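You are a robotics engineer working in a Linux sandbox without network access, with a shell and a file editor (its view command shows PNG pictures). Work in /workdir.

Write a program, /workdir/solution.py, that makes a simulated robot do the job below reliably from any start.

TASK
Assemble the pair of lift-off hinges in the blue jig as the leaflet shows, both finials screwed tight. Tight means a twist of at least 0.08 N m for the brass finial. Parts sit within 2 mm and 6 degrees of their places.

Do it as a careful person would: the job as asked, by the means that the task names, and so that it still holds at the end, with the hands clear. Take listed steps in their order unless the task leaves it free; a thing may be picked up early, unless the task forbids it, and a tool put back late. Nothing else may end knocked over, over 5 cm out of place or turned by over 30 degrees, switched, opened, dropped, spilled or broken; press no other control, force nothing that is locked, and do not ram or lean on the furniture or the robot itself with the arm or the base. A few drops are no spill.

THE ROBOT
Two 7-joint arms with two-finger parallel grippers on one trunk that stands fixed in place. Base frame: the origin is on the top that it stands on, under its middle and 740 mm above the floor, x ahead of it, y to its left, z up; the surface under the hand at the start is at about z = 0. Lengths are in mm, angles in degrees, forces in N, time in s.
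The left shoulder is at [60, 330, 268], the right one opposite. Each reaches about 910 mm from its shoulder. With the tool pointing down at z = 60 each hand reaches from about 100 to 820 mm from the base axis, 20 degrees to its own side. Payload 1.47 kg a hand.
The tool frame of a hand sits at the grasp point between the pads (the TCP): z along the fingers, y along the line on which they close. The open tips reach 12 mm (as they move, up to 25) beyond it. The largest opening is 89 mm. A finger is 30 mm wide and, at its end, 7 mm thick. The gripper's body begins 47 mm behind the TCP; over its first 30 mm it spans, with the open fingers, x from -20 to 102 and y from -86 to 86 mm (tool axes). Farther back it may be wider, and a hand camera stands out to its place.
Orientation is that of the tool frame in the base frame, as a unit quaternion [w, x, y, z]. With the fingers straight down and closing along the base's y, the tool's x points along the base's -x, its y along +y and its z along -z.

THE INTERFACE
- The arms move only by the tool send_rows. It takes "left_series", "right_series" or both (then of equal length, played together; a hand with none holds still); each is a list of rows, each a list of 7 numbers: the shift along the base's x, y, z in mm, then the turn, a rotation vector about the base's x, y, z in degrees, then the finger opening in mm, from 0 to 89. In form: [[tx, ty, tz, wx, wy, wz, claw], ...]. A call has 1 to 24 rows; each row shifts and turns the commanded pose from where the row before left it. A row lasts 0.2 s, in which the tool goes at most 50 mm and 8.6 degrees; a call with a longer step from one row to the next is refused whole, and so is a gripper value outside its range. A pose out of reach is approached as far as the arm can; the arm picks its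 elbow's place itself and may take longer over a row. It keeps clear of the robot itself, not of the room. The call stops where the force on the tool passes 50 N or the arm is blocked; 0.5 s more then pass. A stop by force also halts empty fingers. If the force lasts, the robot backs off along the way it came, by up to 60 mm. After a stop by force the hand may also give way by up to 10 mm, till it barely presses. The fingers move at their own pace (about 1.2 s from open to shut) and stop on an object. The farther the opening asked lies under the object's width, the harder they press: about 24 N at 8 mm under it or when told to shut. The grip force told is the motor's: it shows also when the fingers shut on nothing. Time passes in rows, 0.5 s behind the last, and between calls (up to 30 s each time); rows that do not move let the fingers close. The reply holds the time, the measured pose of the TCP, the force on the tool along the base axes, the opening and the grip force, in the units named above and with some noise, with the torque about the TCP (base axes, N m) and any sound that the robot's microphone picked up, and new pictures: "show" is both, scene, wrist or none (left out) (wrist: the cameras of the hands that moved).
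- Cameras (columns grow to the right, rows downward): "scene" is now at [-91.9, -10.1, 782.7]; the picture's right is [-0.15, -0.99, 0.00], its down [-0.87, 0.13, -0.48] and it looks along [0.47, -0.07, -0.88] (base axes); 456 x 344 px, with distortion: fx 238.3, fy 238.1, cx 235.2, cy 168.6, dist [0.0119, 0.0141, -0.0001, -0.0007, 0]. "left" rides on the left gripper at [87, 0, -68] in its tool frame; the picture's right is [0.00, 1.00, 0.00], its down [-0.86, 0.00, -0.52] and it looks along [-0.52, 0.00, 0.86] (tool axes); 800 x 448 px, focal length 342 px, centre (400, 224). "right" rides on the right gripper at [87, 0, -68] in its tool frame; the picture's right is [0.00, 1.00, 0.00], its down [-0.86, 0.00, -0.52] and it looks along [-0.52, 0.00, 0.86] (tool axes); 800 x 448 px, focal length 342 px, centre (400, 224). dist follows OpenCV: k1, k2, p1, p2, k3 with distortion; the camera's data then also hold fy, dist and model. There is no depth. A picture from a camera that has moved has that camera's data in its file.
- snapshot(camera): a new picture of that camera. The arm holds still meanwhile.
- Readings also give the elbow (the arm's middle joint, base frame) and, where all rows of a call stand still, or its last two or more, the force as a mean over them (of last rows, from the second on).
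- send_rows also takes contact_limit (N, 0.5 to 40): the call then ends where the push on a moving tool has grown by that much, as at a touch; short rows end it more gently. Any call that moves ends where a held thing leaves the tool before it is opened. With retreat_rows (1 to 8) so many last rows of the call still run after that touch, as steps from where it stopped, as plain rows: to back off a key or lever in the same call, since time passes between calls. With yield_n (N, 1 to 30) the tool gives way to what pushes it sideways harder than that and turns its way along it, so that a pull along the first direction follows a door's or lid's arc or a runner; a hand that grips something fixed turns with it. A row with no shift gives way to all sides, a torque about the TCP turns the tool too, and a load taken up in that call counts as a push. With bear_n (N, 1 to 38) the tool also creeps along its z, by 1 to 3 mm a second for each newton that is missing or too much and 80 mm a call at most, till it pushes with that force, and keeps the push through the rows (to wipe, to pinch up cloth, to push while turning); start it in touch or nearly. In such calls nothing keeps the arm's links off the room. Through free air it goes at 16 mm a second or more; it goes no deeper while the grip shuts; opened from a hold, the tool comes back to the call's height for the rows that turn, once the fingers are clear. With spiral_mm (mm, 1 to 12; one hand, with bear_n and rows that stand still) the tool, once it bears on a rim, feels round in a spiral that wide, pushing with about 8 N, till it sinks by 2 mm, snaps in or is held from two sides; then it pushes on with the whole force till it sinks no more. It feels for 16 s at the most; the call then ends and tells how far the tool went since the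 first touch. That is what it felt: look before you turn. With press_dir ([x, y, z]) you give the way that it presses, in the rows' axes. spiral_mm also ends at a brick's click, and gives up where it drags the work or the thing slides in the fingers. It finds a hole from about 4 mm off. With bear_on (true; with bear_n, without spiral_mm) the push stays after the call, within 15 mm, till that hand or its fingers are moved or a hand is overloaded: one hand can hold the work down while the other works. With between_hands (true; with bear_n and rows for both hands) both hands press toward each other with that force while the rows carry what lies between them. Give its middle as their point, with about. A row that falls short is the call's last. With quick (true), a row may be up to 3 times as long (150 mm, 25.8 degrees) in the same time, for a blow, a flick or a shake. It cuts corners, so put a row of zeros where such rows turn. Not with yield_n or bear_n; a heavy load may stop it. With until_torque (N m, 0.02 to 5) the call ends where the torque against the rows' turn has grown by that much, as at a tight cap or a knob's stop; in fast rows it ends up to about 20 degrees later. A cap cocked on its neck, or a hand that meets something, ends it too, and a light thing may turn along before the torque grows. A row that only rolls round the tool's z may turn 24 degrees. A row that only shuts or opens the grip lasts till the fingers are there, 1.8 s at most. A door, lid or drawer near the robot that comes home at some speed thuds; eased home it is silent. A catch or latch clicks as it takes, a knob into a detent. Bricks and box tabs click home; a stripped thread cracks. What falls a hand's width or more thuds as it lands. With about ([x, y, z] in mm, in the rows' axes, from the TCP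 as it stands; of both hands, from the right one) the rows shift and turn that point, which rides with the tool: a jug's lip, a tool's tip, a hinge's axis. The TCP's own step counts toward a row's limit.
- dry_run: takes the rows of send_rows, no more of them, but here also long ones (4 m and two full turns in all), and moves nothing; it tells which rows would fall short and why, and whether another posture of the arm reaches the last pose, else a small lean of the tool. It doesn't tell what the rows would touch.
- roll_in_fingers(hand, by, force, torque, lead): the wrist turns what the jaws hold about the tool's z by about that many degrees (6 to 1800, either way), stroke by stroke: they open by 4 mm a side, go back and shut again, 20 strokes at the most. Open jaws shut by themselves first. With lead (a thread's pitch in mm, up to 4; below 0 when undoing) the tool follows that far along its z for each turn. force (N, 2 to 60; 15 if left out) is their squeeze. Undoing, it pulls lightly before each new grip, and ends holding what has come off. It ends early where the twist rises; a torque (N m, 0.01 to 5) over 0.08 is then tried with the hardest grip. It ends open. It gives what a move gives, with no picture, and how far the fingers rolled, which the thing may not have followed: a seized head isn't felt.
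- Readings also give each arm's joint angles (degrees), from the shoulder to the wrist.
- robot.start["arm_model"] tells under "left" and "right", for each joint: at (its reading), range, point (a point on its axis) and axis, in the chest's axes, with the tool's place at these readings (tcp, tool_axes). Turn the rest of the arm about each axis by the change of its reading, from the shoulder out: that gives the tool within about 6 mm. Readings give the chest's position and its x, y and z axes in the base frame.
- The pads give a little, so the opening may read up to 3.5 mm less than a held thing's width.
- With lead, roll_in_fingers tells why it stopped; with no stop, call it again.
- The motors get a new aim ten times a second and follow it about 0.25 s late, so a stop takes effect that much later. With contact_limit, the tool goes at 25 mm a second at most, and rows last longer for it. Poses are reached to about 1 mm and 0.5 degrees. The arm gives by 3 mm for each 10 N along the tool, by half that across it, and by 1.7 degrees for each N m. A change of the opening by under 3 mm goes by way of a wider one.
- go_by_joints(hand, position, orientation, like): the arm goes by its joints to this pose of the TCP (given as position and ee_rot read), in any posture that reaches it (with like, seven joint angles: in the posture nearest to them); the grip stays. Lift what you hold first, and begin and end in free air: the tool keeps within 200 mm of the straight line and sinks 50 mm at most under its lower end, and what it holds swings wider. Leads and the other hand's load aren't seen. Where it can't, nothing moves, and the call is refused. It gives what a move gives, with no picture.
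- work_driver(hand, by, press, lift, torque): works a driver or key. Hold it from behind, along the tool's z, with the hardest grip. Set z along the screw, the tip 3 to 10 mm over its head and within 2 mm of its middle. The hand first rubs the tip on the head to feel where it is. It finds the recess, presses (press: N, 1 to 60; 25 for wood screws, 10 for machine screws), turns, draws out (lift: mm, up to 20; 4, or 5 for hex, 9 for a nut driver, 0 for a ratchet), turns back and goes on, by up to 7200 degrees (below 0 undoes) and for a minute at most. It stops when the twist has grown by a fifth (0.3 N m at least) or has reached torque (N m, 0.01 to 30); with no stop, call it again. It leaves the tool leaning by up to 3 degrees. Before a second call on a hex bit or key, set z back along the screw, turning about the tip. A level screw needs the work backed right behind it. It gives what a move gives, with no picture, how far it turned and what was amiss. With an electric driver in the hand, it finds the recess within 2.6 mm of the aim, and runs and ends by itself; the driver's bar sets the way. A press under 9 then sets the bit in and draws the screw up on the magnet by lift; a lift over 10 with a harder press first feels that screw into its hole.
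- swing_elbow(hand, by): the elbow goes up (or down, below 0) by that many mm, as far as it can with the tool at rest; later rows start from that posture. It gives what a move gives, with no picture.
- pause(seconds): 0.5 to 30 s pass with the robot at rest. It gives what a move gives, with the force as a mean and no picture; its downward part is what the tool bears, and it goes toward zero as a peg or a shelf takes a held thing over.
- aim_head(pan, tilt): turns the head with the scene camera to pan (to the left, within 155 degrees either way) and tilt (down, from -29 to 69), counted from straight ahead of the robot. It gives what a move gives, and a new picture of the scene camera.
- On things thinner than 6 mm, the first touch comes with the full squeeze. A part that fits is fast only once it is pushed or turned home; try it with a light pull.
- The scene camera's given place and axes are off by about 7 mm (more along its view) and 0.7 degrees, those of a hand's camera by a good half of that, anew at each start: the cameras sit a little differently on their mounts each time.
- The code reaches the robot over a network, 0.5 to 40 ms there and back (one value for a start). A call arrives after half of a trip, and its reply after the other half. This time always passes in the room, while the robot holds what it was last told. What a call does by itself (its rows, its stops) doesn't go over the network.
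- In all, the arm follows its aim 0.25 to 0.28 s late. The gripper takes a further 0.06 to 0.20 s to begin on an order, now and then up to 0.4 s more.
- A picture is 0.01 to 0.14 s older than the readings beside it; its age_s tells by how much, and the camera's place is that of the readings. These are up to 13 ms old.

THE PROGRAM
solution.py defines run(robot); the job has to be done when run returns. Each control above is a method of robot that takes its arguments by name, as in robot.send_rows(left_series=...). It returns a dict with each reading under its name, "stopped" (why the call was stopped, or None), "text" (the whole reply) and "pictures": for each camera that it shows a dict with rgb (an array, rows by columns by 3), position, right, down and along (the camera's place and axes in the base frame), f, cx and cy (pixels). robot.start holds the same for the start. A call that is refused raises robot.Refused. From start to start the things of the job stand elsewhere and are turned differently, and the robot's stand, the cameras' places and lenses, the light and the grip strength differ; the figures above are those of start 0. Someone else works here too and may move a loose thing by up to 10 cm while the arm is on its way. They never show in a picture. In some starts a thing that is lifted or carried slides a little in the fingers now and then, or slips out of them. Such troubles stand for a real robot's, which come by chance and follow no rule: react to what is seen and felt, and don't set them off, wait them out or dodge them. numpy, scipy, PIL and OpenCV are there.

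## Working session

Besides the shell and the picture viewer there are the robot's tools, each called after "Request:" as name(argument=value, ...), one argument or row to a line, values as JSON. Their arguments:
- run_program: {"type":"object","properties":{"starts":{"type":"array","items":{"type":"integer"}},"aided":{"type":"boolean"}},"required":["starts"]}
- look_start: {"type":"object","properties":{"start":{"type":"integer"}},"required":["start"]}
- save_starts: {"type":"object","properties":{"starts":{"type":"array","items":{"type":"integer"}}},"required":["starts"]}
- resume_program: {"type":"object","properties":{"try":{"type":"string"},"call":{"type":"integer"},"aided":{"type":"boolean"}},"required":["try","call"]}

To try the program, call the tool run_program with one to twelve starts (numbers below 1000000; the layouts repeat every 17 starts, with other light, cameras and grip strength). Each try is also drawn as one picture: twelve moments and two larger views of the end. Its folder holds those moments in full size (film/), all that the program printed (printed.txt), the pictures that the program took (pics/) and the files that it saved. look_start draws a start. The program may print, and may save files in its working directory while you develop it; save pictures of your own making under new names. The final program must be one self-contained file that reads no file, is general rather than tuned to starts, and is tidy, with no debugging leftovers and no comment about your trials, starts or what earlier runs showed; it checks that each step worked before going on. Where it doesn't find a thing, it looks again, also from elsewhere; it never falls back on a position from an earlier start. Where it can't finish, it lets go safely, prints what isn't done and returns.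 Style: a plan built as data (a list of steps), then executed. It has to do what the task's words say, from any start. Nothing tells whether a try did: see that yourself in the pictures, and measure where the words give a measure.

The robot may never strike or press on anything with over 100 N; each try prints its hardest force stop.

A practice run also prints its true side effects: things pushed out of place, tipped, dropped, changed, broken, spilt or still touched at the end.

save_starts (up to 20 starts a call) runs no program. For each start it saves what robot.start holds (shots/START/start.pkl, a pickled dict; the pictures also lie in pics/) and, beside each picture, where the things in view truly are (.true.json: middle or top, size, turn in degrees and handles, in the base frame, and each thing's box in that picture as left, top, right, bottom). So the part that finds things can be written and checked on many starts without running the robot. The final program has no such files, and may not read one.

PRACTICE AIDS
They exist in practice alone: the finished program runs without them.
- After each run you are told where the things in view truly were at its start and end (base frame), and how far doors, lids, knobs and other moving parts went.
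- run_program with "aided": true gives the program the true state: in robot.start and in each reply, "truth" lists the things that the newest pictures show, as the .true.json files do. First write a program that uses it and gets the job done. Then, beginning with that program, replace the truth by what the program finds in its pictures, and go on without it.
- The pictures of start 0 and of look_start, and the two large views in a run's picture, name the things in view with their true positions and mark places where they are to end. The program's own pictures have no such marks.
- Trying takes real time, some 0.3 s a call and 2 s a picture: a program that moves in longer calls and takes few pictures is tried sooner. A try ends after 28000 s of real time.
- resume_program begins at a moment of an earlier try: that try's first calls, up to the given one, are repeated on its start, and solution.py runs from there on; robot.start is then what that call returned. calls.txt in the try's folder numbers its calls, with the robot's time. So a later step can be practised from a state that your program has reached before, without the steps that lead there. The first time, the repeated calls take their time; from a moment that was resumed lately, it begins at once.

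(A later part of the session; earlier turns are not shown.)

```bash
cd /workdir; cat src/80_job.py
```

```text
# ---------------------------------------------------------------- handling the parts

TIGHT = 0.12                                    # N m, with a margin over the twist that is asked for
DETOUR = {FIT: 0, PASS: 3, STAND: 6, SHIFT: 10, PUSH: 12}
IN_FINGERS = (3, 0.1, 0.05, 0.1, 0.05, 0.1)     # the slack of a part that has not slid, in the tool's axes
SLID = (1.5, 0.3, 5, 1, 10, 1)                  # the same for one that has: it sinks and tips
TRIES = 14                                      # for each step


def pads(width):
    """The middle of the pads' ends, in the tool's axes."""
    return Pose(None, (0, 0, tip_reach(width) - 8))


def settled(planned, seen, width):
    """A hold as shutting fingers leave it: centred and squared by them, and otherwise as seen."""
    slide = pads(width).step_to(seen @ planned.inv() @ pads(width)) * (1, 0, 1, 0, 1, 0)
    return pads(width).nudged(slide) @ pads(width).inv() @ planned


class Job:
    def __init__(self, robot):
        self.robot, self.bench = robot, Bench()
        self.crew, self.stuck = Crew(robot, self.bench), False

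    # Taking hold

    def station_poses(self, arm, part, hold):
        """The tool's poses that put a part so held in its place, the fingers astride the plates; the best first."""
        tools = [part.goal @ Pose(turn(Z, spin)) @ hold.inv() for spin in ((0,) if "leaf" in part.kind else (90, 270))]
        return sorted(tools, key=arm.strain)

    def ways_to_take(self, part, grasps, others):
        """The ranks, arms and grasps that there is room for; the best first."""
        options, ways = [], []
        for grasp in grasps:
            rank = DETOUR[grasp.use] + 4 * part.fumbles[grasp.use] + grasp.cost + 0.4 * part.failures * RANDOM.random()
            ranks = [(rank + arm.strain(grasp.tool) + norm(arm.wrist(grasp.tool)) / 500
                      + (grasp.use == FIT and arm.strain(self.station_poses(arm, part, grasp.hold)[0])), arm)
                     for arm in self.crew.arms]
            options.append((min(rank for rank, _ in ranks), ranks, grasp))
        for _, ranks, grasp in sorted(options, key=lambda option: option[0]):
            room = len(ways) < 60 and grasp.room(part, others)
            ways += [(rank + 5 / room, arm, grasp) for rank, arm in ranks if room]
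        return sorted(ways, key=lambda way: way[0])

    def approach(self, part, worst):
        """Brings a hand over the best grasp. Returns the arm and the grasp."""
        others = self.bench.obstacles(part)
        ways = self.ways_to_take(part, [grasp for grasp in useful_grasps(part) if grasp.use <= worst], others)
        if worst == PUSH and (not ways or ways[0][0] > DETOUR[SHIFT] + 2):
            ways += self.ways_to_take(part, TightSpot(part, others, self.crew.arms).grasps(), others)
        ways.sort(key=lambda way: way[0])
        part.fumbles.update(grasp.use for _, _, grasp in ways[:1])

        def options():
            for _, arm, grasp in ways:
                arm.claw = grasp.opening
                yield arm, grasp.above(HOVER), [grasp.tool], grasp

        rows, (arm, _, _, grasp) = self.crew.reach_for(options())
        arm.grip(grasp.opening)
        arm.go(rows)
        return arm, grasp

    def look_again(self, arm, part):
        """Checks from above a part that it is still there. Returns the small move that the picture adds to its pose."""
        view, known = arm.look(), self.bench.known(part)
        if view.sees(part.pose.at(part.shape.skin[0]), known).mean() < 0.4:
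            return Pose()
        seen = Search(part.kind, [view], known, part.middle).confirm(part.pose, FLAT)
        if seen.merit < 0.35 or norm(seen.middle - part.middle) > 4:
            raise Trouble(f"the {part.name} is not where it was")
        return seen.pose @ part.pose.inv()

    def take(self, part, worst=PUSH):
        """Shuts a hand on the part where it lies, or pushes it to where that can be done. Returns the arm."""
        arm, grasp = self.approach(part, worst)
        part.sure, change = False, self.look_again(arm, part)
        grasp.tool, part.pose = Pose(grasp.tool.R, change.at(grasp.tool.p)), change @ grasp.part_pose
        hand = Body("hand", hand_shape(round(grasp.width)), grasp.above(-3))
        grazing = grasp.use in (PASS, STAND, SHIFT) and hand.room([self.bench.table, *self.bench.fixtures]) < -0.5
        arm.creep(grasp.above(18), 0.8)
        arm.creep(grasp.above(6), 0.4)
        if arm.feel(grasp.above(-4 * grazing), 6, 1.5):
            if arm.pose.p[2] > grasp.tool.p[2] + 4:
                raise Trouble(f"the fingers met something on their way to the {part.name}")
            arm.move(arm.aim.shifted(0.6 * (tip_reach(grasp.width) - tip_reach(grasp.opening)) * Z))
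        if grasp.use == PUSH:
            arm.feel(arm.aim.shifted(grasp.stroke), 12, 3)
            part.pose = part.pose.shifted(arm.pose.p - grasp.tool.p)
            arm.move(arm.aim.shifted(-4 * unit(grasp.stroke)))
        else:
            self.clasp(arm, part, grasp)
        if grasp.use == FIT:
            self.check_hold(arm, [arm.look()])
        return arm

    def clasp(self, arm, part, grasp):
        arm.grip(0)
        if not max(1.5, grasp.width - 4) < arm.opening < grasp.width + 2.5:
            arm.grip(grasp.opening)
            raise Trouble(f"the fingers did not shut on the {part.name} as they should")
        arm.load, arm.use, arm.hold_width = part, grasp.use, arm.opening
        arm.hold = settled(grasp.hold, arm.pose.inv() @ part.pose, grasp.width)

    def lift(self, arm):
        """Raises the hand, and draws what it has just taken out of what that stood in."""
        if arm.feel(arm.aim.shifted(35 * Z), 20, 5):
            self.let_go(arm)
            raise Trouble("the part does not come free")

    def pick_up(self, part):
        self.lift(self.take(part))
        part.fumbles.clear()

    def let_go(self, arm):
        arm.load = None
        arm.grip(arm.opening + 14)

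    def fit_hold(self, arm, views, slack, slide=(0, 0, 0)):
        """The held part fitted to pictures, the first of them by its own hand, from a slide (x, z, tilt) on."""
        tool, (x, z, tilt) = views[0].tool, slide
        pivot = tool @ pads(arm.opening)
        slid = pivot.nudged(vec(x, 0, z, 0, tilt, 0))
        body = arm.load.moved(slid @ pivot.inv() @ tool @ arm.hold, slack, slid)
        hand = Body("hand", hand_shape(round(arm.opening), False), tool)
        fit([body], views, (6, 4, 2, 2), [hand], spacing=1.5, depth_slack=4)
        return body

    def has_slid(self, arm, view):
        return drift(arm.load.moved(view.tool @ arm.hold), view, arm.hold_view) > 0.8

    def check_hold(self, arm, views):
        """Finds how the part lies in the fingers. Its own hand's picture tells enough only if it has not slid."""
        best = self.fit_hold(arm, views, SLID if views[1:] else IN_FINGERS)
        for scale in (1, 2, 3) if views[1:] else ():
            for slide in scale * np.array(list(itertools.product((0, -3, 3), (0, 3), (0, -4, 4))))[1:]:
                body = self.fit_hold(arm, views, SLID, slide)
                if body.support > best.support + 0.02:
                    best = body
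            if best.support > 0.6:
                break
        if best.support > 0.4:
            arm.hold = views[0].tool.inv() @ best.pose
            arm.load.pose = arm.pose @ arm.hold
        arm.hold_view = views[0]
        return best

    # Turning a part upright

    def meetings(self, giver, taker):
        """Poses for both hands, and the taker's spin, at which a long part can change hands; the best first."""
        part, options = giver.load, []
        in_hand = axes_from(giver.hold.R[:, 2], Z)
        for x, swing, slope in itertools.product((300, 350), (0, 20, -20, 40, -40), (45, 30, 60)):
            R = axes_from(turn(Z, swing) @ turn(X, taker.side * (slope - 90)) @ Z, -Z) @ in_hand.T
            tool = Pose(R, vec(x, 0, 225) - R @ giver.hold.at(part.shape.middle))
            for spin in (0, 180) if "leaf" in part.kind else range(0, 360, 45):
                grip = tool_from_above(part.kind, spin)
                taking = tool @ giver.hold @ grip
                rank = (giver.strain(tool) + taker.strain(taking) + ("leaf" in part.kind) * spin / 400
                        + taker.strain(self.station_poses(taker, part, grip.inv())[0]))
                options.append((rank + 0.2 * part.failures * RANDOM.random(), tool, taking, grip))
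        for _, tool, taking, grip in sorted(options, key=lambda option: option[0]):
            hand, others = Body("hand", hand_shape(25), taking), [giver.hand.moved(tool), *self.bench.obstacles(part)]
            if self.crew.room(giver, tool) >= 15 and hand.room(others) >= 12:
                if taker.can_follow(taker.sweep([taking.nudged(vec(0, 0, -90, 0, 0, 0)), taking])):
                    yield giver, tool, [], grip

    def hand_over(self, giver):
        """The other hand takes the part by its upper end."""
        part, taker = giver.load, self.crew.other(giver)
        self.crew.park(taker)
        part.fumbles[PASS] += 1
        rows, (_, _, _, grip) = self.crew.reach_for(self.meetings(giver, taker))
        giver.go(rows)

        def behind(distance):
            return (part.pose @ grip).nudged(vec(0, 0, -distance, 0, 0, 0))

        width = FROM_ABOVE[part.kind][2]
        taker.grip(width + 21)
        taker.go(self.crew.reach_for([(taker, behind(100), [behind(0)])])[0])
        try:
            views = [giver.look(), taker.look()]
            self.check_hold(giver, views)
            giver.grip(0)
            taker.move(behind(50), 15)
            self.check_hold(giver, [giver.look(), taker.look(), views[1]])
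            giver.grip(0)
            taker.creep(behind(30), 0.8)
            taker.creep(behind(0))
            self.clasp(taker, part, Grasp(FIT, behind(0), part.pose, width, 0))
        except Trouble:
            taker.move(taker.aim.nudged(vec(0, 0, -70, 0, 0, 0)), 15)
            raise
        self.let_go(giver)
        giver.move(giver.aim.nudged(vec(0, 0, -60, 0, 0, 0)), 12)
        self.check_hold(taker, [taker.look(), giver.look()])
        self.crew.park(giver)

    def laid_down(self, arm):
        """The load, turned to rest on the table as far as the hand can lean for it, with its middle over the origin."""
        part, axis = arm.load, arm.load.pose.R[:, 2]
        upright = arm.use in (FIT, STAND) or part.kind == "ring" or part.kind == "finial" and axis[2] > 0.9
        lying = (axis + 0.2 * arm.pose.R[:, 0] * (axis @ arm.pose.R[:, 2]) * (abs(axis[2]) > 0.9)) * (1, 1, 0)
        spin = to_rotvec(rotation_between(axis, Z * np.sign(axis[2] + (arm.use != SHIFT)) if upright else lying))
        for share in (1, 0.8, 0.6, 0.4, 0.2, 0):
            R = from_rotvec(share * spin) @ part.pose.R
            if (R @ arm.hold.R.T)[2, 2] < -0.45:
                break
        pose = Pose(R, -R @ part.shape.middle)
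        lowest = min(body.heights.min() for body in arm.bodies(pose @ arm.hold.inv()))
        return part.moved(pose.shifted(-lowest * Z))

    def free_places(self, arm):
        """Tool poses that set the load down on the table with room to take it again; the best first."""
        part, bench, resting = arm.load, self.bench, self.laid_down(arm)
        others = bench.obstacles(part) + bench.hinges()
        grasps = sorted(useful_grasps(resting), key=lambda grasp: DETOUR[grasp.use] + grasp.cost)
        grasps = list(itertools.islice((grasp for grasp in grasps if grasp.room(resting, [])), 3))
        spots = bench.jig.p * (1, 1, 0) + [(x, y, 0) for x in range(-150, 151, 25) for y in range(-400, 401, 25)]
        spare = np.min([body.gap(spots + 10 * Z) for body in others], axis=0) - part.shape.length / 2
        costs = [25 / np.clip(clear, 1, 60) + norm(spot - part.middle) / 600 for spot, clear in zip(spots, spare)]
        options = []
        for i, yaw in itertools.product([i for i in np.argsort(costs)[:60] if spare[i] > 18], range(0, 360, 30)):
            move = Pose(turn(Z, yaw), spots[i])
            later = min((taker.strain(move @ grasp.tool) for grasp in grasps for taker in self.crew.arms), default=0)
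            now = arm.strain(move @ resting.pose @ arm.hold.inv())
            options.append((costs[i] + now + later + 0.4 * part.failures * RANDOM.random(), move))
        for _, move in sorted(options, key=lambda option: option[0]):
            tool, body = move @ resting.pose @ arm.hold.inv(), part.moved(move @ resting.pose)
            again = (Grasp(grasp.use, move @ grasp.tool, body.pose, grasp.width, 0) for grasp in grasps)
            if Body("hand", hand_shape(round(arm.opening + 14)), tool).room(others) >= 10:
                if not grasps or any(grasp.room(body, others) > 6 for grasp in again):
                    yield arm, tool.shifted(60 * Z), [tool]

    def free_slots(self, arm):
        """Tool poses that stand a leaf, held upright, in a rack."""
        part = arm.load
        others = [other for other in self.bench.parts.values() if other is not part]
        for side in (arm.side, -arm.side) if "leaf" in part.kind and arm.use == FIT else ():
            store = self.bench.parts[part.kind, side].store
            if part.moved(store).room(others) > 5:
                tool = store @ arm.hold.inv()
                yield arm, tool.shifted(60 * Z), [tool]

    def set_down(self, arm):
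        part = arm.load
        rows, (_, _, (tool,)) = self.crew.reach_for(itertools.chain(self.free_slots(arm), self.free_places(arm)))
        arm.go(rows)
        if not arm.feel(tool.shifted(6 * Z), 3.5, 4):
            arm.feel(tool.shifted(-10 * Z), 2.5, 1)
        self.let_go(arm)
        arm.feel(arm.aim.shifted(35 * Z), 7, 5)
        part.sure = False

    def fetch(self, part):
        """Gets the part into a hand, held for assembly; or returns None if it turns out to be in its place."""
        for _ in range(10):
            arm = self.crew.holder(part)
            if arm is None:
                if not part.sure:
                    self.crew.find(part)
                if self.in_place(part):
                    return None
                self.clear_station(part)
                self.pick_up(part)
            elif arm.use == FIT:
                return arm
            elif arm.use == PASS and part.fumbles[PASS] < 2:
                self.hand_over(arm)
            else:
                self.set_down(arm)
        raise Trouble(f"the {part.name} cannot be taken as assembly needs it")

    # Assembly

    def in_place(self, part):
        aside, above, angle = part.off_goal()
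        return aside < 2.5 and -2.5 < above < (6 if part.kind == "finial" else 2.5) and angle < 6

    def clear_station(self, part):
        """Takes off what comes after a part and is at its station, should the part itself have left."""
        hinge = [other for other in self.bench.parts.values() if other.side == part.side]
        for later in hinge[:hinge.index(part):-1]:
            if later.off_goal()[0] < 10:
                later.done = False
                self.make_room(later)

    def carry_to_station(self, arm):
        """Brings the part over its place. Returns the tool's pose that would put it there, and the hinge's offset."""
        part, others = arm.load, self.bench.obstacles(arm.load)
        rows, (_, _, (tool,)) = self.crew.reach_for((arm, tool.shifted((part.entry + 30) * Z), [tool])
                                                    for tool in self.station_poses(arm, part, arm.hold)
                                                    if arm.hand.moved(tool.shifted(Z)).room(others) > 0.5)
        goal = tool @ arm.hold
        arm.go(rows)
        views = [arm.look()]
        if part.misses or self.has_slid(arm, views[0]):
            side_view = self.crew.side_view(arm)
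            arm.grip(0)
            views = [arm.look(), side_view]
        self.check_hold(arm, views)
        aside = self.bench.measure_hinge(part.side, views, [part, arm.fingers])
        self.bench.require_hinge(part.side)
        return goal @ arm.hold.inv(), aside + turn(Z, 137 * part.misses) @ X * min(0.5 * part.misses, 1.5)

    def lower(self, arm, tool, aside):
        """Lowers the part onto its place till it rests. Tells how far short of it that is."""
        part, entering = arm.load, tool.shifted(aside + arm.load.entry * Z)
        past_plate = -3 * part.side * self.bench.jig.R[:, 1] * (part.kind in ("ring", "door leaf"))
        arm.creep(entering.shifted(17 * Z + past_plate), 0.8)
        arm.creep(entering.shifted(7 * Z + past_plate), 0.4)
        arm.creep(entering.shifted(3 * Z), 0.4)
        if part.failures < 4 and self.has_slid(arm, arm.look()):
            raise Trouble(f"the {part.name} has slid in the {arm.name} hand")
        force = 10 if "leaf" in part.kind else 5
        if part.kind == "finial":
            arm.feel(entering.shifted(-8 * Z), force, 1)
        elif not arm.feel(entering.shifted(-8 * Z), force, 2):
            arm.feel(tool.shifted(-0.5 * Z), force, 3)
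        return arm.pose.p[2] - tool.p[2]

    def withdraw(self, arm):
        part = arm.load
        part.misses += 1
        self.lift(arm)
        raise Trouble(f"the {part.name} does not enter")

    def seat(self, part):
        """Puts a part in its place. One that sticks after it has entered is let go: pulling might bring others out."""
        arm = self.fetch(part)
        if arm:
            short = self.lower(arm, *self.carry_to_station(arm))
            if short > part.entry - 6:
                self.withdraw(arm)
            self.let_go(arm)
            part.sure = False
            arm.move(arm.aim.shifted(65 * Z), 15)
            views = [arm.look()]
            goal = part.goal.shifted(self.bench.measure_hinge(part.side, views, [part]))
            search = Search(part.kind, views, self.bench.known(part), part.middle)
            seen = search.confirm(goal, (0.3, 0.3, 3, 0.1, 0.1, 1))
            part.pose = seen.pose
            if seen.merit < CONVINCING or not self.in_place(part):
                self.crew.find(part)
        if not self.in_place(part):
            raise Trouble(f"the {part.name} is not in its place")
        part.done = True

    def screw(self, part):
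        arm = self.fetch(part)
        if arm:
            short = self.lower(arm, *self.carry_to_station(arm))
            if not 1 < short < 7:
                self.withdraw(arm)
        else:
            arm = self.take(part, FIT)
        arm.load, part.sure = None, False
        for _ in range(3):
            arm.read(self.robot.roll_in_fingers(hand=arm.name, by=720, lead=1.1, torque=TIGHT))
            arm.aim, arm.claw, ending = arm.pose, arm.opening, arm.stopped or ""
            if ending:
                break
        arm.move(arm.aim.shifted(45 * Z), 15)
        self.crew.find(part)
        if self.in_place(part) and part.off_goal()[1] > 2.5 and not ending:
            arm = self.take(part, FIT)
            self.lift(arm)
            self.set_down(arm)
            raise Trouble(f"the {part.name} does not take the thread")
        if not ("rose to the torque" in ending and self.in_place(part) and part.off_goal()[1] < 2):
            raise Trouble(f"the {part.name} is not tight")
        part.done = True

    def inspect(self, side):
        """Measures the parts that show of a finished hinge, and returns them."""
        shown = [part for part in self.bench.parts.values() if part.side == side and part.kind != "pin"]
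        views = self.crew.look_round(self.bench.parts["ring", side])
        for part, body in zip(shown, self.bench.fit_parts(shown, views, (1, 1, 1, 1, 1, 2))):
            part.pose = body.pose
        return shown

    def nudge(self, finial):
        """Takes a hinge by its finial to the middle of the play that it has."""
        arm = self.take(finial, FIT)
        arm.load, target = None, arm.pose.p + finial.goal.p - finial.pose.p
        for _ in range(2):
            arm.feel(arm.aim.shifted((target - arm.pose.p) * (1, 1, 0)), 5, 1)
        self.let_go(arm)
        arm.move(arm.aim.shifted(45 * Z), 15)

    def check(self, finial):
        for allowed in (1.1, 1.4, math.inf):
            shown = self.inspect(finial.side)
            if finial.off_goal()[0] < allowed:
                break
            self.nudge(finial)
        for part in shown:
            aside, above, angle = part.off_goal()
            if part.support < FAINT or max(aside, abs(above)) > 2 or angle > 6:
                raise Trouble(f"the {part.name} is not seen in its place")

    # Preparation

    def survey(self):
        crew, bench = self.crew, self.bench
        for arm in crew.arms:
            crew.park(arm)
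        scene = next((view for view in crew.scene() if bench.glimpse_jig(view)), None)
        if scene is None:
            raise Trouble("the jig is nowhere to be seen")
        views = crew.overview()
        bench.measure_fixtures(views)
        bench.measure_leaflet(views, scene)
        bench.list_parts(views)

    def in_the_way(self, part):
        """Tells whether a loose part lies against another, or where the hinges leave too little room to take it."""
        bench, hinges = self.bench, self.bench.hinges()
        later = [body for body in bench.obstacles(part) if not isinstance(body, Part) or body.kind in LOOSE] + hinges
        rooms = (grasp.room(part, later) for _, _, grasp in self.ways_to_take(part, useful_grasps(part), later)[:10])
        neighbours = hinges + [other for other in bench.parts.values() if other is not part]
        return part.room(neighbours) < 8 or max(rooms, default=0) < 3

    def make_room(self, part):
        for _ in range(5):
            if self.crew.holder(part):
                self.set_down(self.crew.holder(part))
            if not part.sure:
                self.crew.find(part)
            if not self.in_the_way(part) or part.failures > 6 and part.room(self.bench.hinges()) > 3:
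                return
            self.pick_up(part)
        raise Trouble(f"the {part.name} stays in the way")

    def leave(self):
        for arm in self.crew.arms:
            self.crew.park(arm)

    # Working through a plan

    def attempt(self, count, step, *keys):
        """Tries a step that was tried count times before, with no other part in hand. Tells whether it worked."""
        crew, parts = self.crew, [self.bench.parts[key] for key in keys]
        try:
            for arm in crew.arms * self.stuck:
                crew.park(arm)
            for arm in crew.arms:
                if arm.load and (arm.load not in parts or count % 5 == 4):
                    self.set_down(arm)
            if count % 3 == 2 and parts and not crew.holder(parts[0]):
                self.bench.review(crew.overview())
            self.stuck = False
            getattr(self, step)(*parts)
            return True
        except (Trouble, self.robot.Refused) as trouble:
            print(f"{step}: {trouble}")
            self.stuck = isinstance(trouble, (Stuck, self.robot.Refused))
            for part in parts:
                part.sure, part.failures = False, part.failures + 1
            return False

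    def execute(self, plan):
        """Does the steps in order, going back to any whose part has left its place. Returns those left undone."""
        tries, finished = collections.Counter(), set()
        while True:
            undone = [step for step in plan
                      if step not in finished or step[0] == "seat" and not self.bench.parts[step[1]].done]
            if not undone or tries[undone[0]] == TRIES:
                return undone
            if self.attempt(tries[undone[0]], *undone[0]):
                finished.add(undone[0])
            tries[undone[0]] += 1


PLAN = [("survey",)]
PLAN += [("make_room", (kind, side)) for kind in LOOSE for side in SIDES]
PLAN += [("seat", (kind, side)) for kind in ("frame leaf", "pin", "ring", "door leaf") for side in SIDES]
PLAN += [(step, ("finial", side)) for step in ("screw", "check") for side in SIDES]


def run(robot):
    job = Job(robot)
    undone = job.execute(PLAN) + job.execute([("leave",)])
    if undone:
        print("Not done:", ", ".join(" ".join([step, *(name_of(*key) for key in keys)]) for step, *keys in undone))
```

```bash
cd /workdir; cat src/50_arm.py src/55_grasps.py
```

```text
# ---------------------------------------------------------------- one arm

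DOWN = np.diag([-1.0, 1, -1])
SHOULDER = vec(60, 330, 268)
EASY_JOINTS = [0, -35, 0, 130, 0, 85, -90]
# What a grasp is good for: assembly, a change of hands, standing a part up, moving it, or only pushing it along.
FIT, PASS, STAND, SHIFT, PUSH = range(5)


class Trouble(Exception):
    """Something did not go as planned."""


class Stuck(Trouble):
    """An arm does not get to where it should."""


def attitude(yaw, lean=0.0):
    """Tool axes with the fingers down, turned by yaw, and leaning so that they point to the camera's side."""
    return turn(Z, yaw) @ turn(Y, lean) @ DOWN


def swing_and_twist(R):
    """Tool axes as a rotation vector that tips the fingers from the vertical, and a yaw."""
    swing = to_rotvec(rotation_between(-Z, R[:, 2]))
    level = from_rotvec(-swing) @ R @ DOWN
    return swing, math.degrees(math.atan2(level[1, 0], level[0, 0]))


class Arm:
    def __init__(self, robot, name):
        self.robot, self.name, self.side = robot, name, 1 if name == "left" else -1
        self.calibration, self.camera_gaps = Calibration(), []
        self.load, self.hold, self.use = None, None, None    # what it holds, its pose in the tool's axes, and what for
        self.hold_width, self.hold_view = None, None         # the opening and the picture when the hold was known
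        self.read(robot.start)
        self.aim, self.claw = self.pose, min(self.opening, 89.0)

    def read(self, reply):
        w, x, y, z = reply[self.name + "_ee_rot"]
        self.pose = Pose(Rotation.from_quat([x, y, z, w]).as_matrix(), reply[self.name + "_position"])
        self.opening, self.joints = reply[self.name + "_width"], reply[self.name + "_joint angles"]
        self.stopped = reply["stopped"]
        if self.load:
            self.load.pose = self.pose @ self.hold

    def wrist(self, pose):
        """Where the wrist stands from the shoulder: ahead, to the outer side, and above."""
        return pose.at((0, 0, -247)) * (1, self.side, 1) - SHOULDER

    def bearing(self, pose):
        ahead, outward, _ = self.wrist(pose)
        return math.degrees(math.atan2(-outward, ahead))

    def strain(self, pose):
        """A guess at how awkward a pose is for the arm; above 1 it may be out of reach."""
        (swing, yaw), wrist = swing_and_twist(pose.R), self.wrist(pose)
        roll = (yaw * self.side + 0.6 * self.bearing(pose) + 10) % 360 - 180
        span = norm(wrist - 76 * unit(wrist * (1, 1, 0)))
        strain = ((roll / 160) ** 4 + (norm(swing) / 90) ** 2 + max(210 - norm(wrist[:2]), 0) / 45
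                  + max(-wrist[0], 0) / 80 + max(150 - span, 0) / 40 + max(span - 500, 0) / 70)
        return strain + 3 * max(strain - 1.5, 0)

    def bodies(self, pose):
        """The hand and its load with the TCP at this pose."""
        hand = Body("hand", hand_shape(round(self.opening if self.load else self.claw)), pose)
        return [hand, self.load.moved(pose @ self.hold)] if self.load else [hand]

    @property
    def hand(self):
        return self.bodies(self.pose)[0]

    @property
    def fingers(self):
        return Body("hand", hand_shape(round(self.opening), False), self.pose)

    def sweep(self, path, step=40.0, spin=8.4, other_way=False):
        """The poses, one for each row, along a path. Wide turns go the way that the last joint has room for."""
        poses, roll = [self.aim], self.joints[6]
        for goal in path:
            start = poses[-1]
            (swing, yaw), (end_swing, end_yaw) = swing_and_twist(start.R), swing_and_twist(goal.R)
            roll += 0.6 * (self.bearing(goal) - self.bearing(start))
            twist = (end_yaw - yaw + 180) % 360 - 180
            if abs(twist) > 25:
                ways = sorted((twist, twist - math.copysign(360, twist)), key=lambda way: abs(roll + self.side * way))
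                twist = ways[other_way]
            roll += self.side * twist
            count = math.ceil(max(1, norm(goal.p - start.p) / step, (norm(end_swing - swing) + abs(twist)) / spin))
            for share in np.arange(1, count + 1) / count:
                R = from_rotvec(swing + (end_swing - swing) * share) @ attitude(yaw + twist * share)
                poses.append(Pose(R, start.p + (goal.p - start.p) * share))
        return poses[1:]

    def rows(self, poses):
        return [[*map(float, b.p - a.p), *map(float, to_rotvec(b.R @ a.R.T)), float(self.claw)]
                for a, b in zip([self.aim, *poses], poses)]

    def can_follow(self, poses):
        corners = poses[::-math.ceil(len(poses) / 24)][::-1]
        try:
            return "every row is in reach" in self.robot.dry_run(**{self.name + "_series": self.rows(corners)})["text"]
        except self.robot.Refused:
            return False

    def follow(self, poses, **options):
        """Sends the rows. Tells whether all of them ran."""
        for first in range(0, len(poses), 24):
            start, batch = self.pose, poses[first:first + 24]
            self.read(self.robot.send_rows(**{self.name + "_series": self.rows(batch)}, **options))
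            miss = self.pose.step_to(batch[-1])
            if not self.stopped and (norm(miss[:3]) > 10 or norm(miss[3:]) > 5):
                self.stopped = f"the {self.name} arm fell short of its aim"
            self.aim = self.pose if self.stopped else batch[-1]
            if self.load:
                self.watch_load(start, near_things=bool(options))
            if self.stopped:
                return False
        return True

    def watch_load(self, start, near_things):
        """Raises Trouble if the fingers have shut further. Near other things, it may be those that they hold now."""
        part, narrower = self.load, self.opening < self.hold_width - 2.5
        if self.opening < 1.2 or "left the tool" in (self.stopped or "") or narrower and near_things:
            behind = unit(start.p - self.pose.p) * min(60, norm(start.p - self.pose.p))
            self.load, part.pose = None, part.pose.shifted(vec(*behind[:2], 10 - part.middle[2]))
            self.grip(min(self.hold_width + 20, 89))
            raise Trouble(f"the {part.name} has slipped out of the {self.name} hand")
        if narrower:
            self.use, self.hold_width = SHIFT, self.opening
            raise Trouble(f"the {part.name} has turned in the {self.name} hand")

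    def go(self, poses):
        if not self.follow(poses):
            raise Stuck(self.stopped)

    def move(self, goal, step=40.0):
        self.go(self.sweep([goal], step))

    def feel(self, goal, force, step=3.0):
        """Goes slowly toward goal. Tells whether a touch ended the way."""
        return not self.follow(self.sweep([goal], step, 2.0), contact_limit=force)

    def creep(self, goal, trust=0.0):
        """A slow move through free air, after which the aim is corrected by this share of the arm's error."""
        if self.feel(goal, 7, 5):
            raise Trouble(f"the {self.name} hand met something on its way")
        self.aim = self.aim.toward(self.pose, trust)

    def unwind(self, goal):
        """Goes to a pose in free air by the joints, if it can, into the posture that leaves them most room."""
        x, y, z, w = map(float, Rotation.from_matrix(goal.R).as_quat())
        with contextlib.suppress(self.robot.Refused):
            self.read(self.robot.go_by_joints(hand=self.name, position=goal.p.tolist(), orientation=[w, x, y, z],
                                              like=EASY_JOINTS))
            self.aim = self.pose

    def grip(self, opening):
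        self.claw = opening
        self.follow([self.aim])

    def look(self):
        view = View(self.robot.snapshot(camera=self.name)["pictures"][self.name], self.calibration, self.opening)
        self.camera_gaps.append(self.pose.p - (view.given @ MOUNT.inv()).p)
        self.calibration.shift = np.mean(self.camera_gaps, axis=0)
        return view


# ---------------------------------------------------------------- ways to take hold of a part

HOVER = 45.0

# From its upper end: where the fingers are on a part's x axis, how far down its z axis the tips come, the width there,
# and how much of that depth may be given up to a lean of the hand.
FROM_ABOVE = {"frame leaf": (29, 72, 3, 0), "door leaf": (26, 72, 3, 0), "pin": (0, 55, 7.8, 4),
              "ring": (0, 1.1, 15.8, 1.8), "finial": (0, 9, 16.6, 3)}
# From its side: places along its z axis with the x of both sides there, and how far past them the tips may come.
ACROSS = {"door leaf": ([(25, 8.2, 40), (33, 8.2, 40), (17, 8.2, 40)], (5, 3, 1.4)),
          "frame leaf": ([(25, -8, 50), (35, -8, 50)], (5, 3, 1.4)),
          "pin": ([(18, -3.9, 3.9), (8, -3.9, 3.9)], (3.4,)),
          "ring": ([(3, -7.9, 7.9), (8, -7.9, 7.9)], (7, 4)),
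          "finial": ([(z, -8.3, 8.3) for z in (12, 9, 15, 18, 20, 22)], (7.3, 5, 3))}
# Anyhow: two corners between which the middle of a pinch may lie, the axis along which the fingers shut, and the width.
PINCHES = {"door leaf": [((24, 0, 10), (24, 0, 36), X, 31.8), ((16, 0, 60), (16, 0, 90), X, 48),
                         ((24, 0, 10), (36, 0, 90), Y, 3), ((0, -6, 76.5), (0, 6, 76.5), Z, KNUCKLE)],
           "frame leaf": [((29, 0, 64), (29, 0, 90), X, 41.8), ((21, 0, 10), (21, 0, 40), X, 58),
                          ((24, 0, 10), (46, 0, 90), Y, 3), ((0, -6, 23.5), (0, 6, 23.5), Z, KNUCKLE)],
           "pin": [((0, 0, 4), (0, 0, 72), X, 7.8), ((0, 0, 38), (0, 0, 38), Z, PIN_LENGTH)],
           "ring": [((0, 0, 2), (0, 0, 4), X, 15.8), ((0, 0, 3), (6, 0, 3), Z, RING_HEIGHT)],
           "finial": [((0, 0, 8), (0, 0, 19), X, 16.6)]}
FINGERS = solid([((-15, -7, -15), (15, 7, tip_reach(0)))])       # the shut fingers' ends


class Grasp:
    """The tool's pose at a part, for fingers that shut to width there; or for shut ones that go on by stroke."""

    def __init__(self, use, tool, part_pose, width, cost, play=None, stroke=None):
        self.use, self.width, self.cost, self.stroke = use, width, cost, stroke
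        self.tool, self.part_pose, self.hold = tool, part_pose, tool.inv() @ part_pose
        self.opening = min(width + (play if play is not None else 12 if width > 25 else 17 if width > 5 else 21), 89)
        self.up = Z if use == PUSH else steepest(tool.R[:, 1])

    def above(self, height):
        return self.tool.shifted(height * self.up)

    def room(self, part, others):
        """How far the hand stays from other things on its way; 0 if there is no way."""
        down = [Body("hand", hand_shape(round(self.opening)), self.above(height)) for height in (1.8, 8, 18, 30, HOVER)]
        along = [down[0].moved(self.above(1).shifted(share * self.stroke))
                 for share in np.linspace(0, 1, 7) if self.use == PUSH]
        room = 8.0
        for hand in down + along:
            room = hand.room(others, room)
            if room < 1.5 or hand.heights.min() < 0.3 or hand in down and hand.room([part], 2) < 2:
                return 0
        return room * (Body("hand", hand_shape(round(self.width)), self.above(3.5)).room(others, 1) > -0.5)


def steepest(normal):
    """The way up within the plane that has this normal."""
    return unit(Z - normal * normal[2] + 1e-6 * X)


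def levelled(direction):
    """A direction, tipped toward the level by as much as the fingers put up with."""
    level = unit(direction * (1, 1, 0) + 1e-6 * X)
    return unit(direction + (level - direction) * min(1, 12 / max(angle_between(level, direction), 1)))


def flipped(part_pose, kind):
    middle = SHAPES[kind].middle
    return part_pose @ Pose(turn(X, 180), middle - turn(X, 180) @ middle)


def tool_from_above(kind, spin=0, lean=0):
    """The tool's pose in the axes of a part held for assembly; with spin 0 the camera is on a leaf's knuckle side."""
    x, tips, width, spare = FROM_ABOVE[kind]
    R = attitude(spin, lean)
    rising = R[:, 0] * np.sign(lean)
    corner = vec(x, 0, tips) - rising * (1, 1, 0) * min(15, spare / max(rising[2], 1e-6))
    return Pose(R, corner + 15 * rising - tip_reach(width) * R[:, 2])


def grasps_from_above(kind, pose):
    width = FROM_ABOVE[kind][2]
    if pose.R[2, 2] < 0.5:
        return
    if "leaf" in kind:
        yield from (Grasp(FIT, pose @ tool_from_above(kind, spin), pose, width, spin / 180) for spin in (0, 180))
        return
    for spin, lean in itertools.product(range(0, 360, 15), (0, 12, -12, 22, -22)):
        spun = Pose(axes_from(pose.R[:, 2], X) @ turn(Z, spin), pose.p)
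        use = STAND if kind == "finial" and lean else FIT
        yield Grasp(use, spun @ tool_from_above(kind, 0, lean), spun, width, abs(lean) / 40)


def grasps_across(kind, pose):
    """Grasps from the side after which a part can be stood up, or be taken by the other hand."""
    axis = pose.R[:, 2]
    if abs(axis[2]) > 0.93:
        return
    if "leaf" not in kind:
        pose = Pose(axes_from(axis, np.cross(Z, axis)), pose.p)
    closing = levelled(pose.R[:, 0])
    down = unit(np.cross(closing, axis))
    down = down * -np.sign(down[2])
    places, depths = ACROSS[kind]
    leans = (30, 45, 60) if kind in ("finial", "ring") else (0, 15, -15)
    for (rank, (z, *sides)), depth, lean, sense in itertools.product(enumerate(places), depths, leans, (1, -1)):
        contacts, width = pose.at([(x, 0, z) for x in sides]), sides[1] - sides[0]
        sine, cosine = math.sin(math.radians(lean)), math.cos(math.radians(lean))
        forward = down * cosine - axis * sine
        corner = contacts.mean(axis=0) + down * (depth + abs(np.diff(contacts @ down)[0]) / 2)
        tips = corner - 15 * np.sign(lean) * (axis * cosine + down * sine)
        tool = Pose(axes_from(forward, sense * np.cross(closing, forward)), tips - forward * tip_reach(width))
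        hand, cost = Body("hand", hand_shape(round(width)), tool), 0.05 * (depths[0] - depth)
        if forward[2] > -0.45:
            continue
        if kind in ("finial", "ring"):
            line = tool.local(pose.at(np.outer(np.linspace(*((6, 18.5) if kind == "finial" else (0, 6)), 26), Z)))
            gripped = np.mean((np.abs(line[:, 0]) < 15) & (line[:, 2] < tip_reach(width)))
            if gripped >= 0.33 and (kind == "ring" or pose.local(tool.at(hand.shape.probes))[:, 2].min() > 0.5):
                yield Grasp(STAND, tool, pose, width, cost + 2 * (1 - gripped))
        elif hand.room([Body("hand", hand_shape(25), pose @ tool_from_above(kind, 90 * (kind == "pin")))]) >= 15:
            cost += 0.1 * rank + 0.3 * (tool.R[:, 0] @ axis > 0) + abs(lean) / 30 * (1 + abs(z - 55) / 20)
            yield Grasp(PASS, tool, pose, width, cost)


def useful_grasps(part):
    poses = [part.pose, flipped(part.pose, part.kind)] if part.kind in ("pin", "ring") else [part.pose]
    families = (grasps_from_above, grasps_across)
    return [grasp for pose in poses for family in families for grasp in family(part.kind, pose)]


@functools.lru_cache(maxsize=None)
def hand_points(opening):
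    """Points on the edges of the hand, closest together on the fingers."""
    fingers = Shape()
    for lo, hi in hand_shape(opening).boxes:
        if hi[2] > 0:
            fingers.box(lo, hi)
    return np.vstack([fingers.outline(X, 3)[0], hand_shape(opening).probes])


class TightSpot:
    """Finds pinches and pushes that get a part out from between other things, or from where the arms reach it badly."""

    def __init__(self, part, others, arms):
        self.part, self.arms, self.points = part, arms, part.pose.at(np.vstack([part.shape.probes, part.shape.skin[0]]))
        self.slanted = [body for body in others if body.kind == "leaflet"]
        self.corner, heights = part.middle[:2] - 300, np.zeros((600, 600), np.float32)
        blocks = [body.pose.at(list(itertools.product(*zip(*span))))
                  for body in others if body not in self.slanted for span in body.shape.spans]
        for corners in sorted(blocks, key=lambda corners: corners[:, 2].max()):
            outline = cv2.convexHull(np.round(corners[:, :2] - self.corner).astype(np.int32))
            cv2.fillConvexPoly(heights, outline, round(corners[:, 2].max()))
        self.tops = np.unique(heights)
        self.beside = np.dstack([distance_transform_edt(heights < top) - distance_transform_edt(heights >= top)
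                                 for top in self.tops]).astype(np.float32)
        plain = [grasp for grasp in useful_grasps(part) if grasp.room(part, [])]
        self.hands = [(grasp.tool, grasp.above(2).at(hand_points(round(grasp.opening))))
                      for grasp in plain[::len(plain) // 8 + 1]]
        self.slides = list(self.ways_out())

    def room(self, points):
        """Roughly how far the points stay from the other things, all but the leaflet taken as upright prisms."""
        x, y = np.clip(points[:, :2] - self.corner + 0.5, 0, 599).astype(int).T
        gaps = np.maximum(self.beside[y, x], 3 * (points[:, 2:].astype(np.float32) - self.tops) + 3).min(axis=1)
        gaps = np.min([gaps, *(body.gap(points) for body in self.slanted)], axis=0)
        return gaps.min() - 0.02 * np.count_nonzero(gaps < 0)

    def strain(self, tool):
        return min(arm.strain(tool) for arm in self.arms)

    def awkwardness(self, move):
        """How hard the part would be to take after this move; 0 is easy."""
        plain = [np.clip(5 - self.room(move.at(points)), 0, 12) / 3 + min(self.strain(move @ tool), 4)
                 for tool, points in self.hands]
        return min(plain, default=0) + max(20 - self.room(move.at(self.points) + 6 * Z), 0) / 6

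    def ways_out(self):
        """The costs and shifts of pushes that leave the part easier to take. Things by its way may turn it aside."""
        now, least = self.awkwardness(Pose()), min(self.room(self.points), 0) - 1.5
        dodges = sorted(itertools.product((0, 1.5, -1.5, 3, -3), (0, 2, -2, 4, -4)), key=norm)
        for bearing in range(0, 360, 10):
            heading, dodged = turn(Z, bearing), np.zeros(2)
            for length in range(6, 100, 6):
                for dodge in dodged + dodges:
                    R = turn(Z, dodge[1])
                    move = Pose(R, self.part.middle - R @ self.part.middle + heading @ (length, dodge[0], 0))
                    if self.room(move.at(self.points)) > least:
                        break
                else:
                    break
                dodged, then = dodge, self.awkwardness(move)
                if now - then > 1.5 - 0.3 * self.part.failures:
                    yield length / 60 + norm(dodged) / 15 + then, heading @ X * length

    def pinch(self, which, spin, first, second, skew, lean, aside, depth, play, sense):
        """A grasp made of these numbers, with its least margin."""
        part = self.part
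        lo, hi, axis, width = PINCHES[part.kind][int(which)]
        pose = part.pose if "leaf" in part.kind else part.pose @ Pose(turn(Z, spin))
        across, contact = pose.R @ axis, pose.at(lo + np.subtract(hi, lo) * (first, first, second))
        closing = turn(Z, skew * (width < 20)) @ levelled(across)
        forward = turn(closing, lean) @ -steepest(closing)
        R = axes_from(forward, math.copysign(1, sense) * np.cross(closing, forward))
        tool = Pose(R, contact + R @ (aside, 0, depth + abs(across @ forward) * width / 2 - tip_reach(width)))
        cost = 4 / depth + 4 / (15 - abs(aside)) + 6 / play + norm(contact - part.middle) / 40 + abs(skew) / 30
        grasp = Grasp(SHIFT, tool, pose, width, cost + 3 * abs(closing[2]) * (width > 7), play)
        hand = tool.at(hand_points(round(grasp.opening)))
        return grasp, min(self.room(hand), 2 * part.gap(hand).min() - 2.5, 50 * (-0.45 - forward[2]))

    def push(self, which, target, bearing, behind, lower, yaw, lean, roll):
        """A stroke of the shut fingers made of these numbers, with its least margin."""
        (cost, shift), point = self.slides[int(which)], self.points[int(target)]
        way, R = unit(shift), attitude(yaw, lean) @ turn(X, roll)
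        tool = Pose(R, point - behind * turn(Z, bearing) @ way)
        tool.p[2] = point[2] - lower - (FINGERS.probes @ R[2]).min()
        before, after = (FINGERS.distance(tool.local(self.points - ahead * way)) for ahead in (0, 8))
        lever = np.cross(way, self.points[after < after.min() + 1].mean(axis=0) - self.part.middle)[2]
        hand = tool.at(hand_points(0)) - Z
        rooms = [self.room(hand + share * shift) for share in (0, 0.25, 0.5, 0.75, 1.1)]
        cost += abs(lever) / 10 + 5 / max(-after.min(), 1)
        margin = min(*rooms, 3 * before.min() - 6, -1 - 2 * after.min())
        return Grasp(PUSH, tool, self.part.pose, 0, cost, 0, shift + 4 * way), margin

    def breed(self, make, lows, highs):
        """Grasps made of random numbers between lows and highs; the best are varied further, each by itself."""
        def rank(values):
            grasp, margin = make(*values)
            tightness = 6 / min(margin, 6) if margin > 2 else 11 - 4 * margin
            return grasp.cost + tightness + self.strain(grasp.tool)

        spread, highs = np.subtract(highs, lows), np.subtract(highs, 1e-6)
        draws = sorted(RANDOM.uniform(lows, highs, (4000, len(lows))), key=rank)[:20]
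        for scale in np.geomspace(0.2, 0.02, 20):
            steps = RANDOM.normal(0, scale, (len(draws), 15, len(lows))) * spread
            steps *= RANDOM.random(steps.shape) < 0.4
            draws = [min([draw, *np.clip(draw + tries, lows, highs)], key=rank) for draw, tries in zip(draws, steps)]
        return [grasp for grasp, margin in itertools.starmap(make, draws) if margin > 1]

    def grasps(self):
        found = self.breed(self.pinch, (0, 0, 0, 0, -12, -60, -12.5, 1.4, 5.5, -1),
                           (len(PINCHES[self.part.kind]), 360, 1, 1, 12, 60, 12.5, 15, 17, 1))
        if self.slides:
            found += self.breed(self.push, (0, 0, -90, 8, 0, -180, -55, -35),
                                (len(self.slides), len(self.points), 90, 25, 8, 180, 55, 35))
        return found
```

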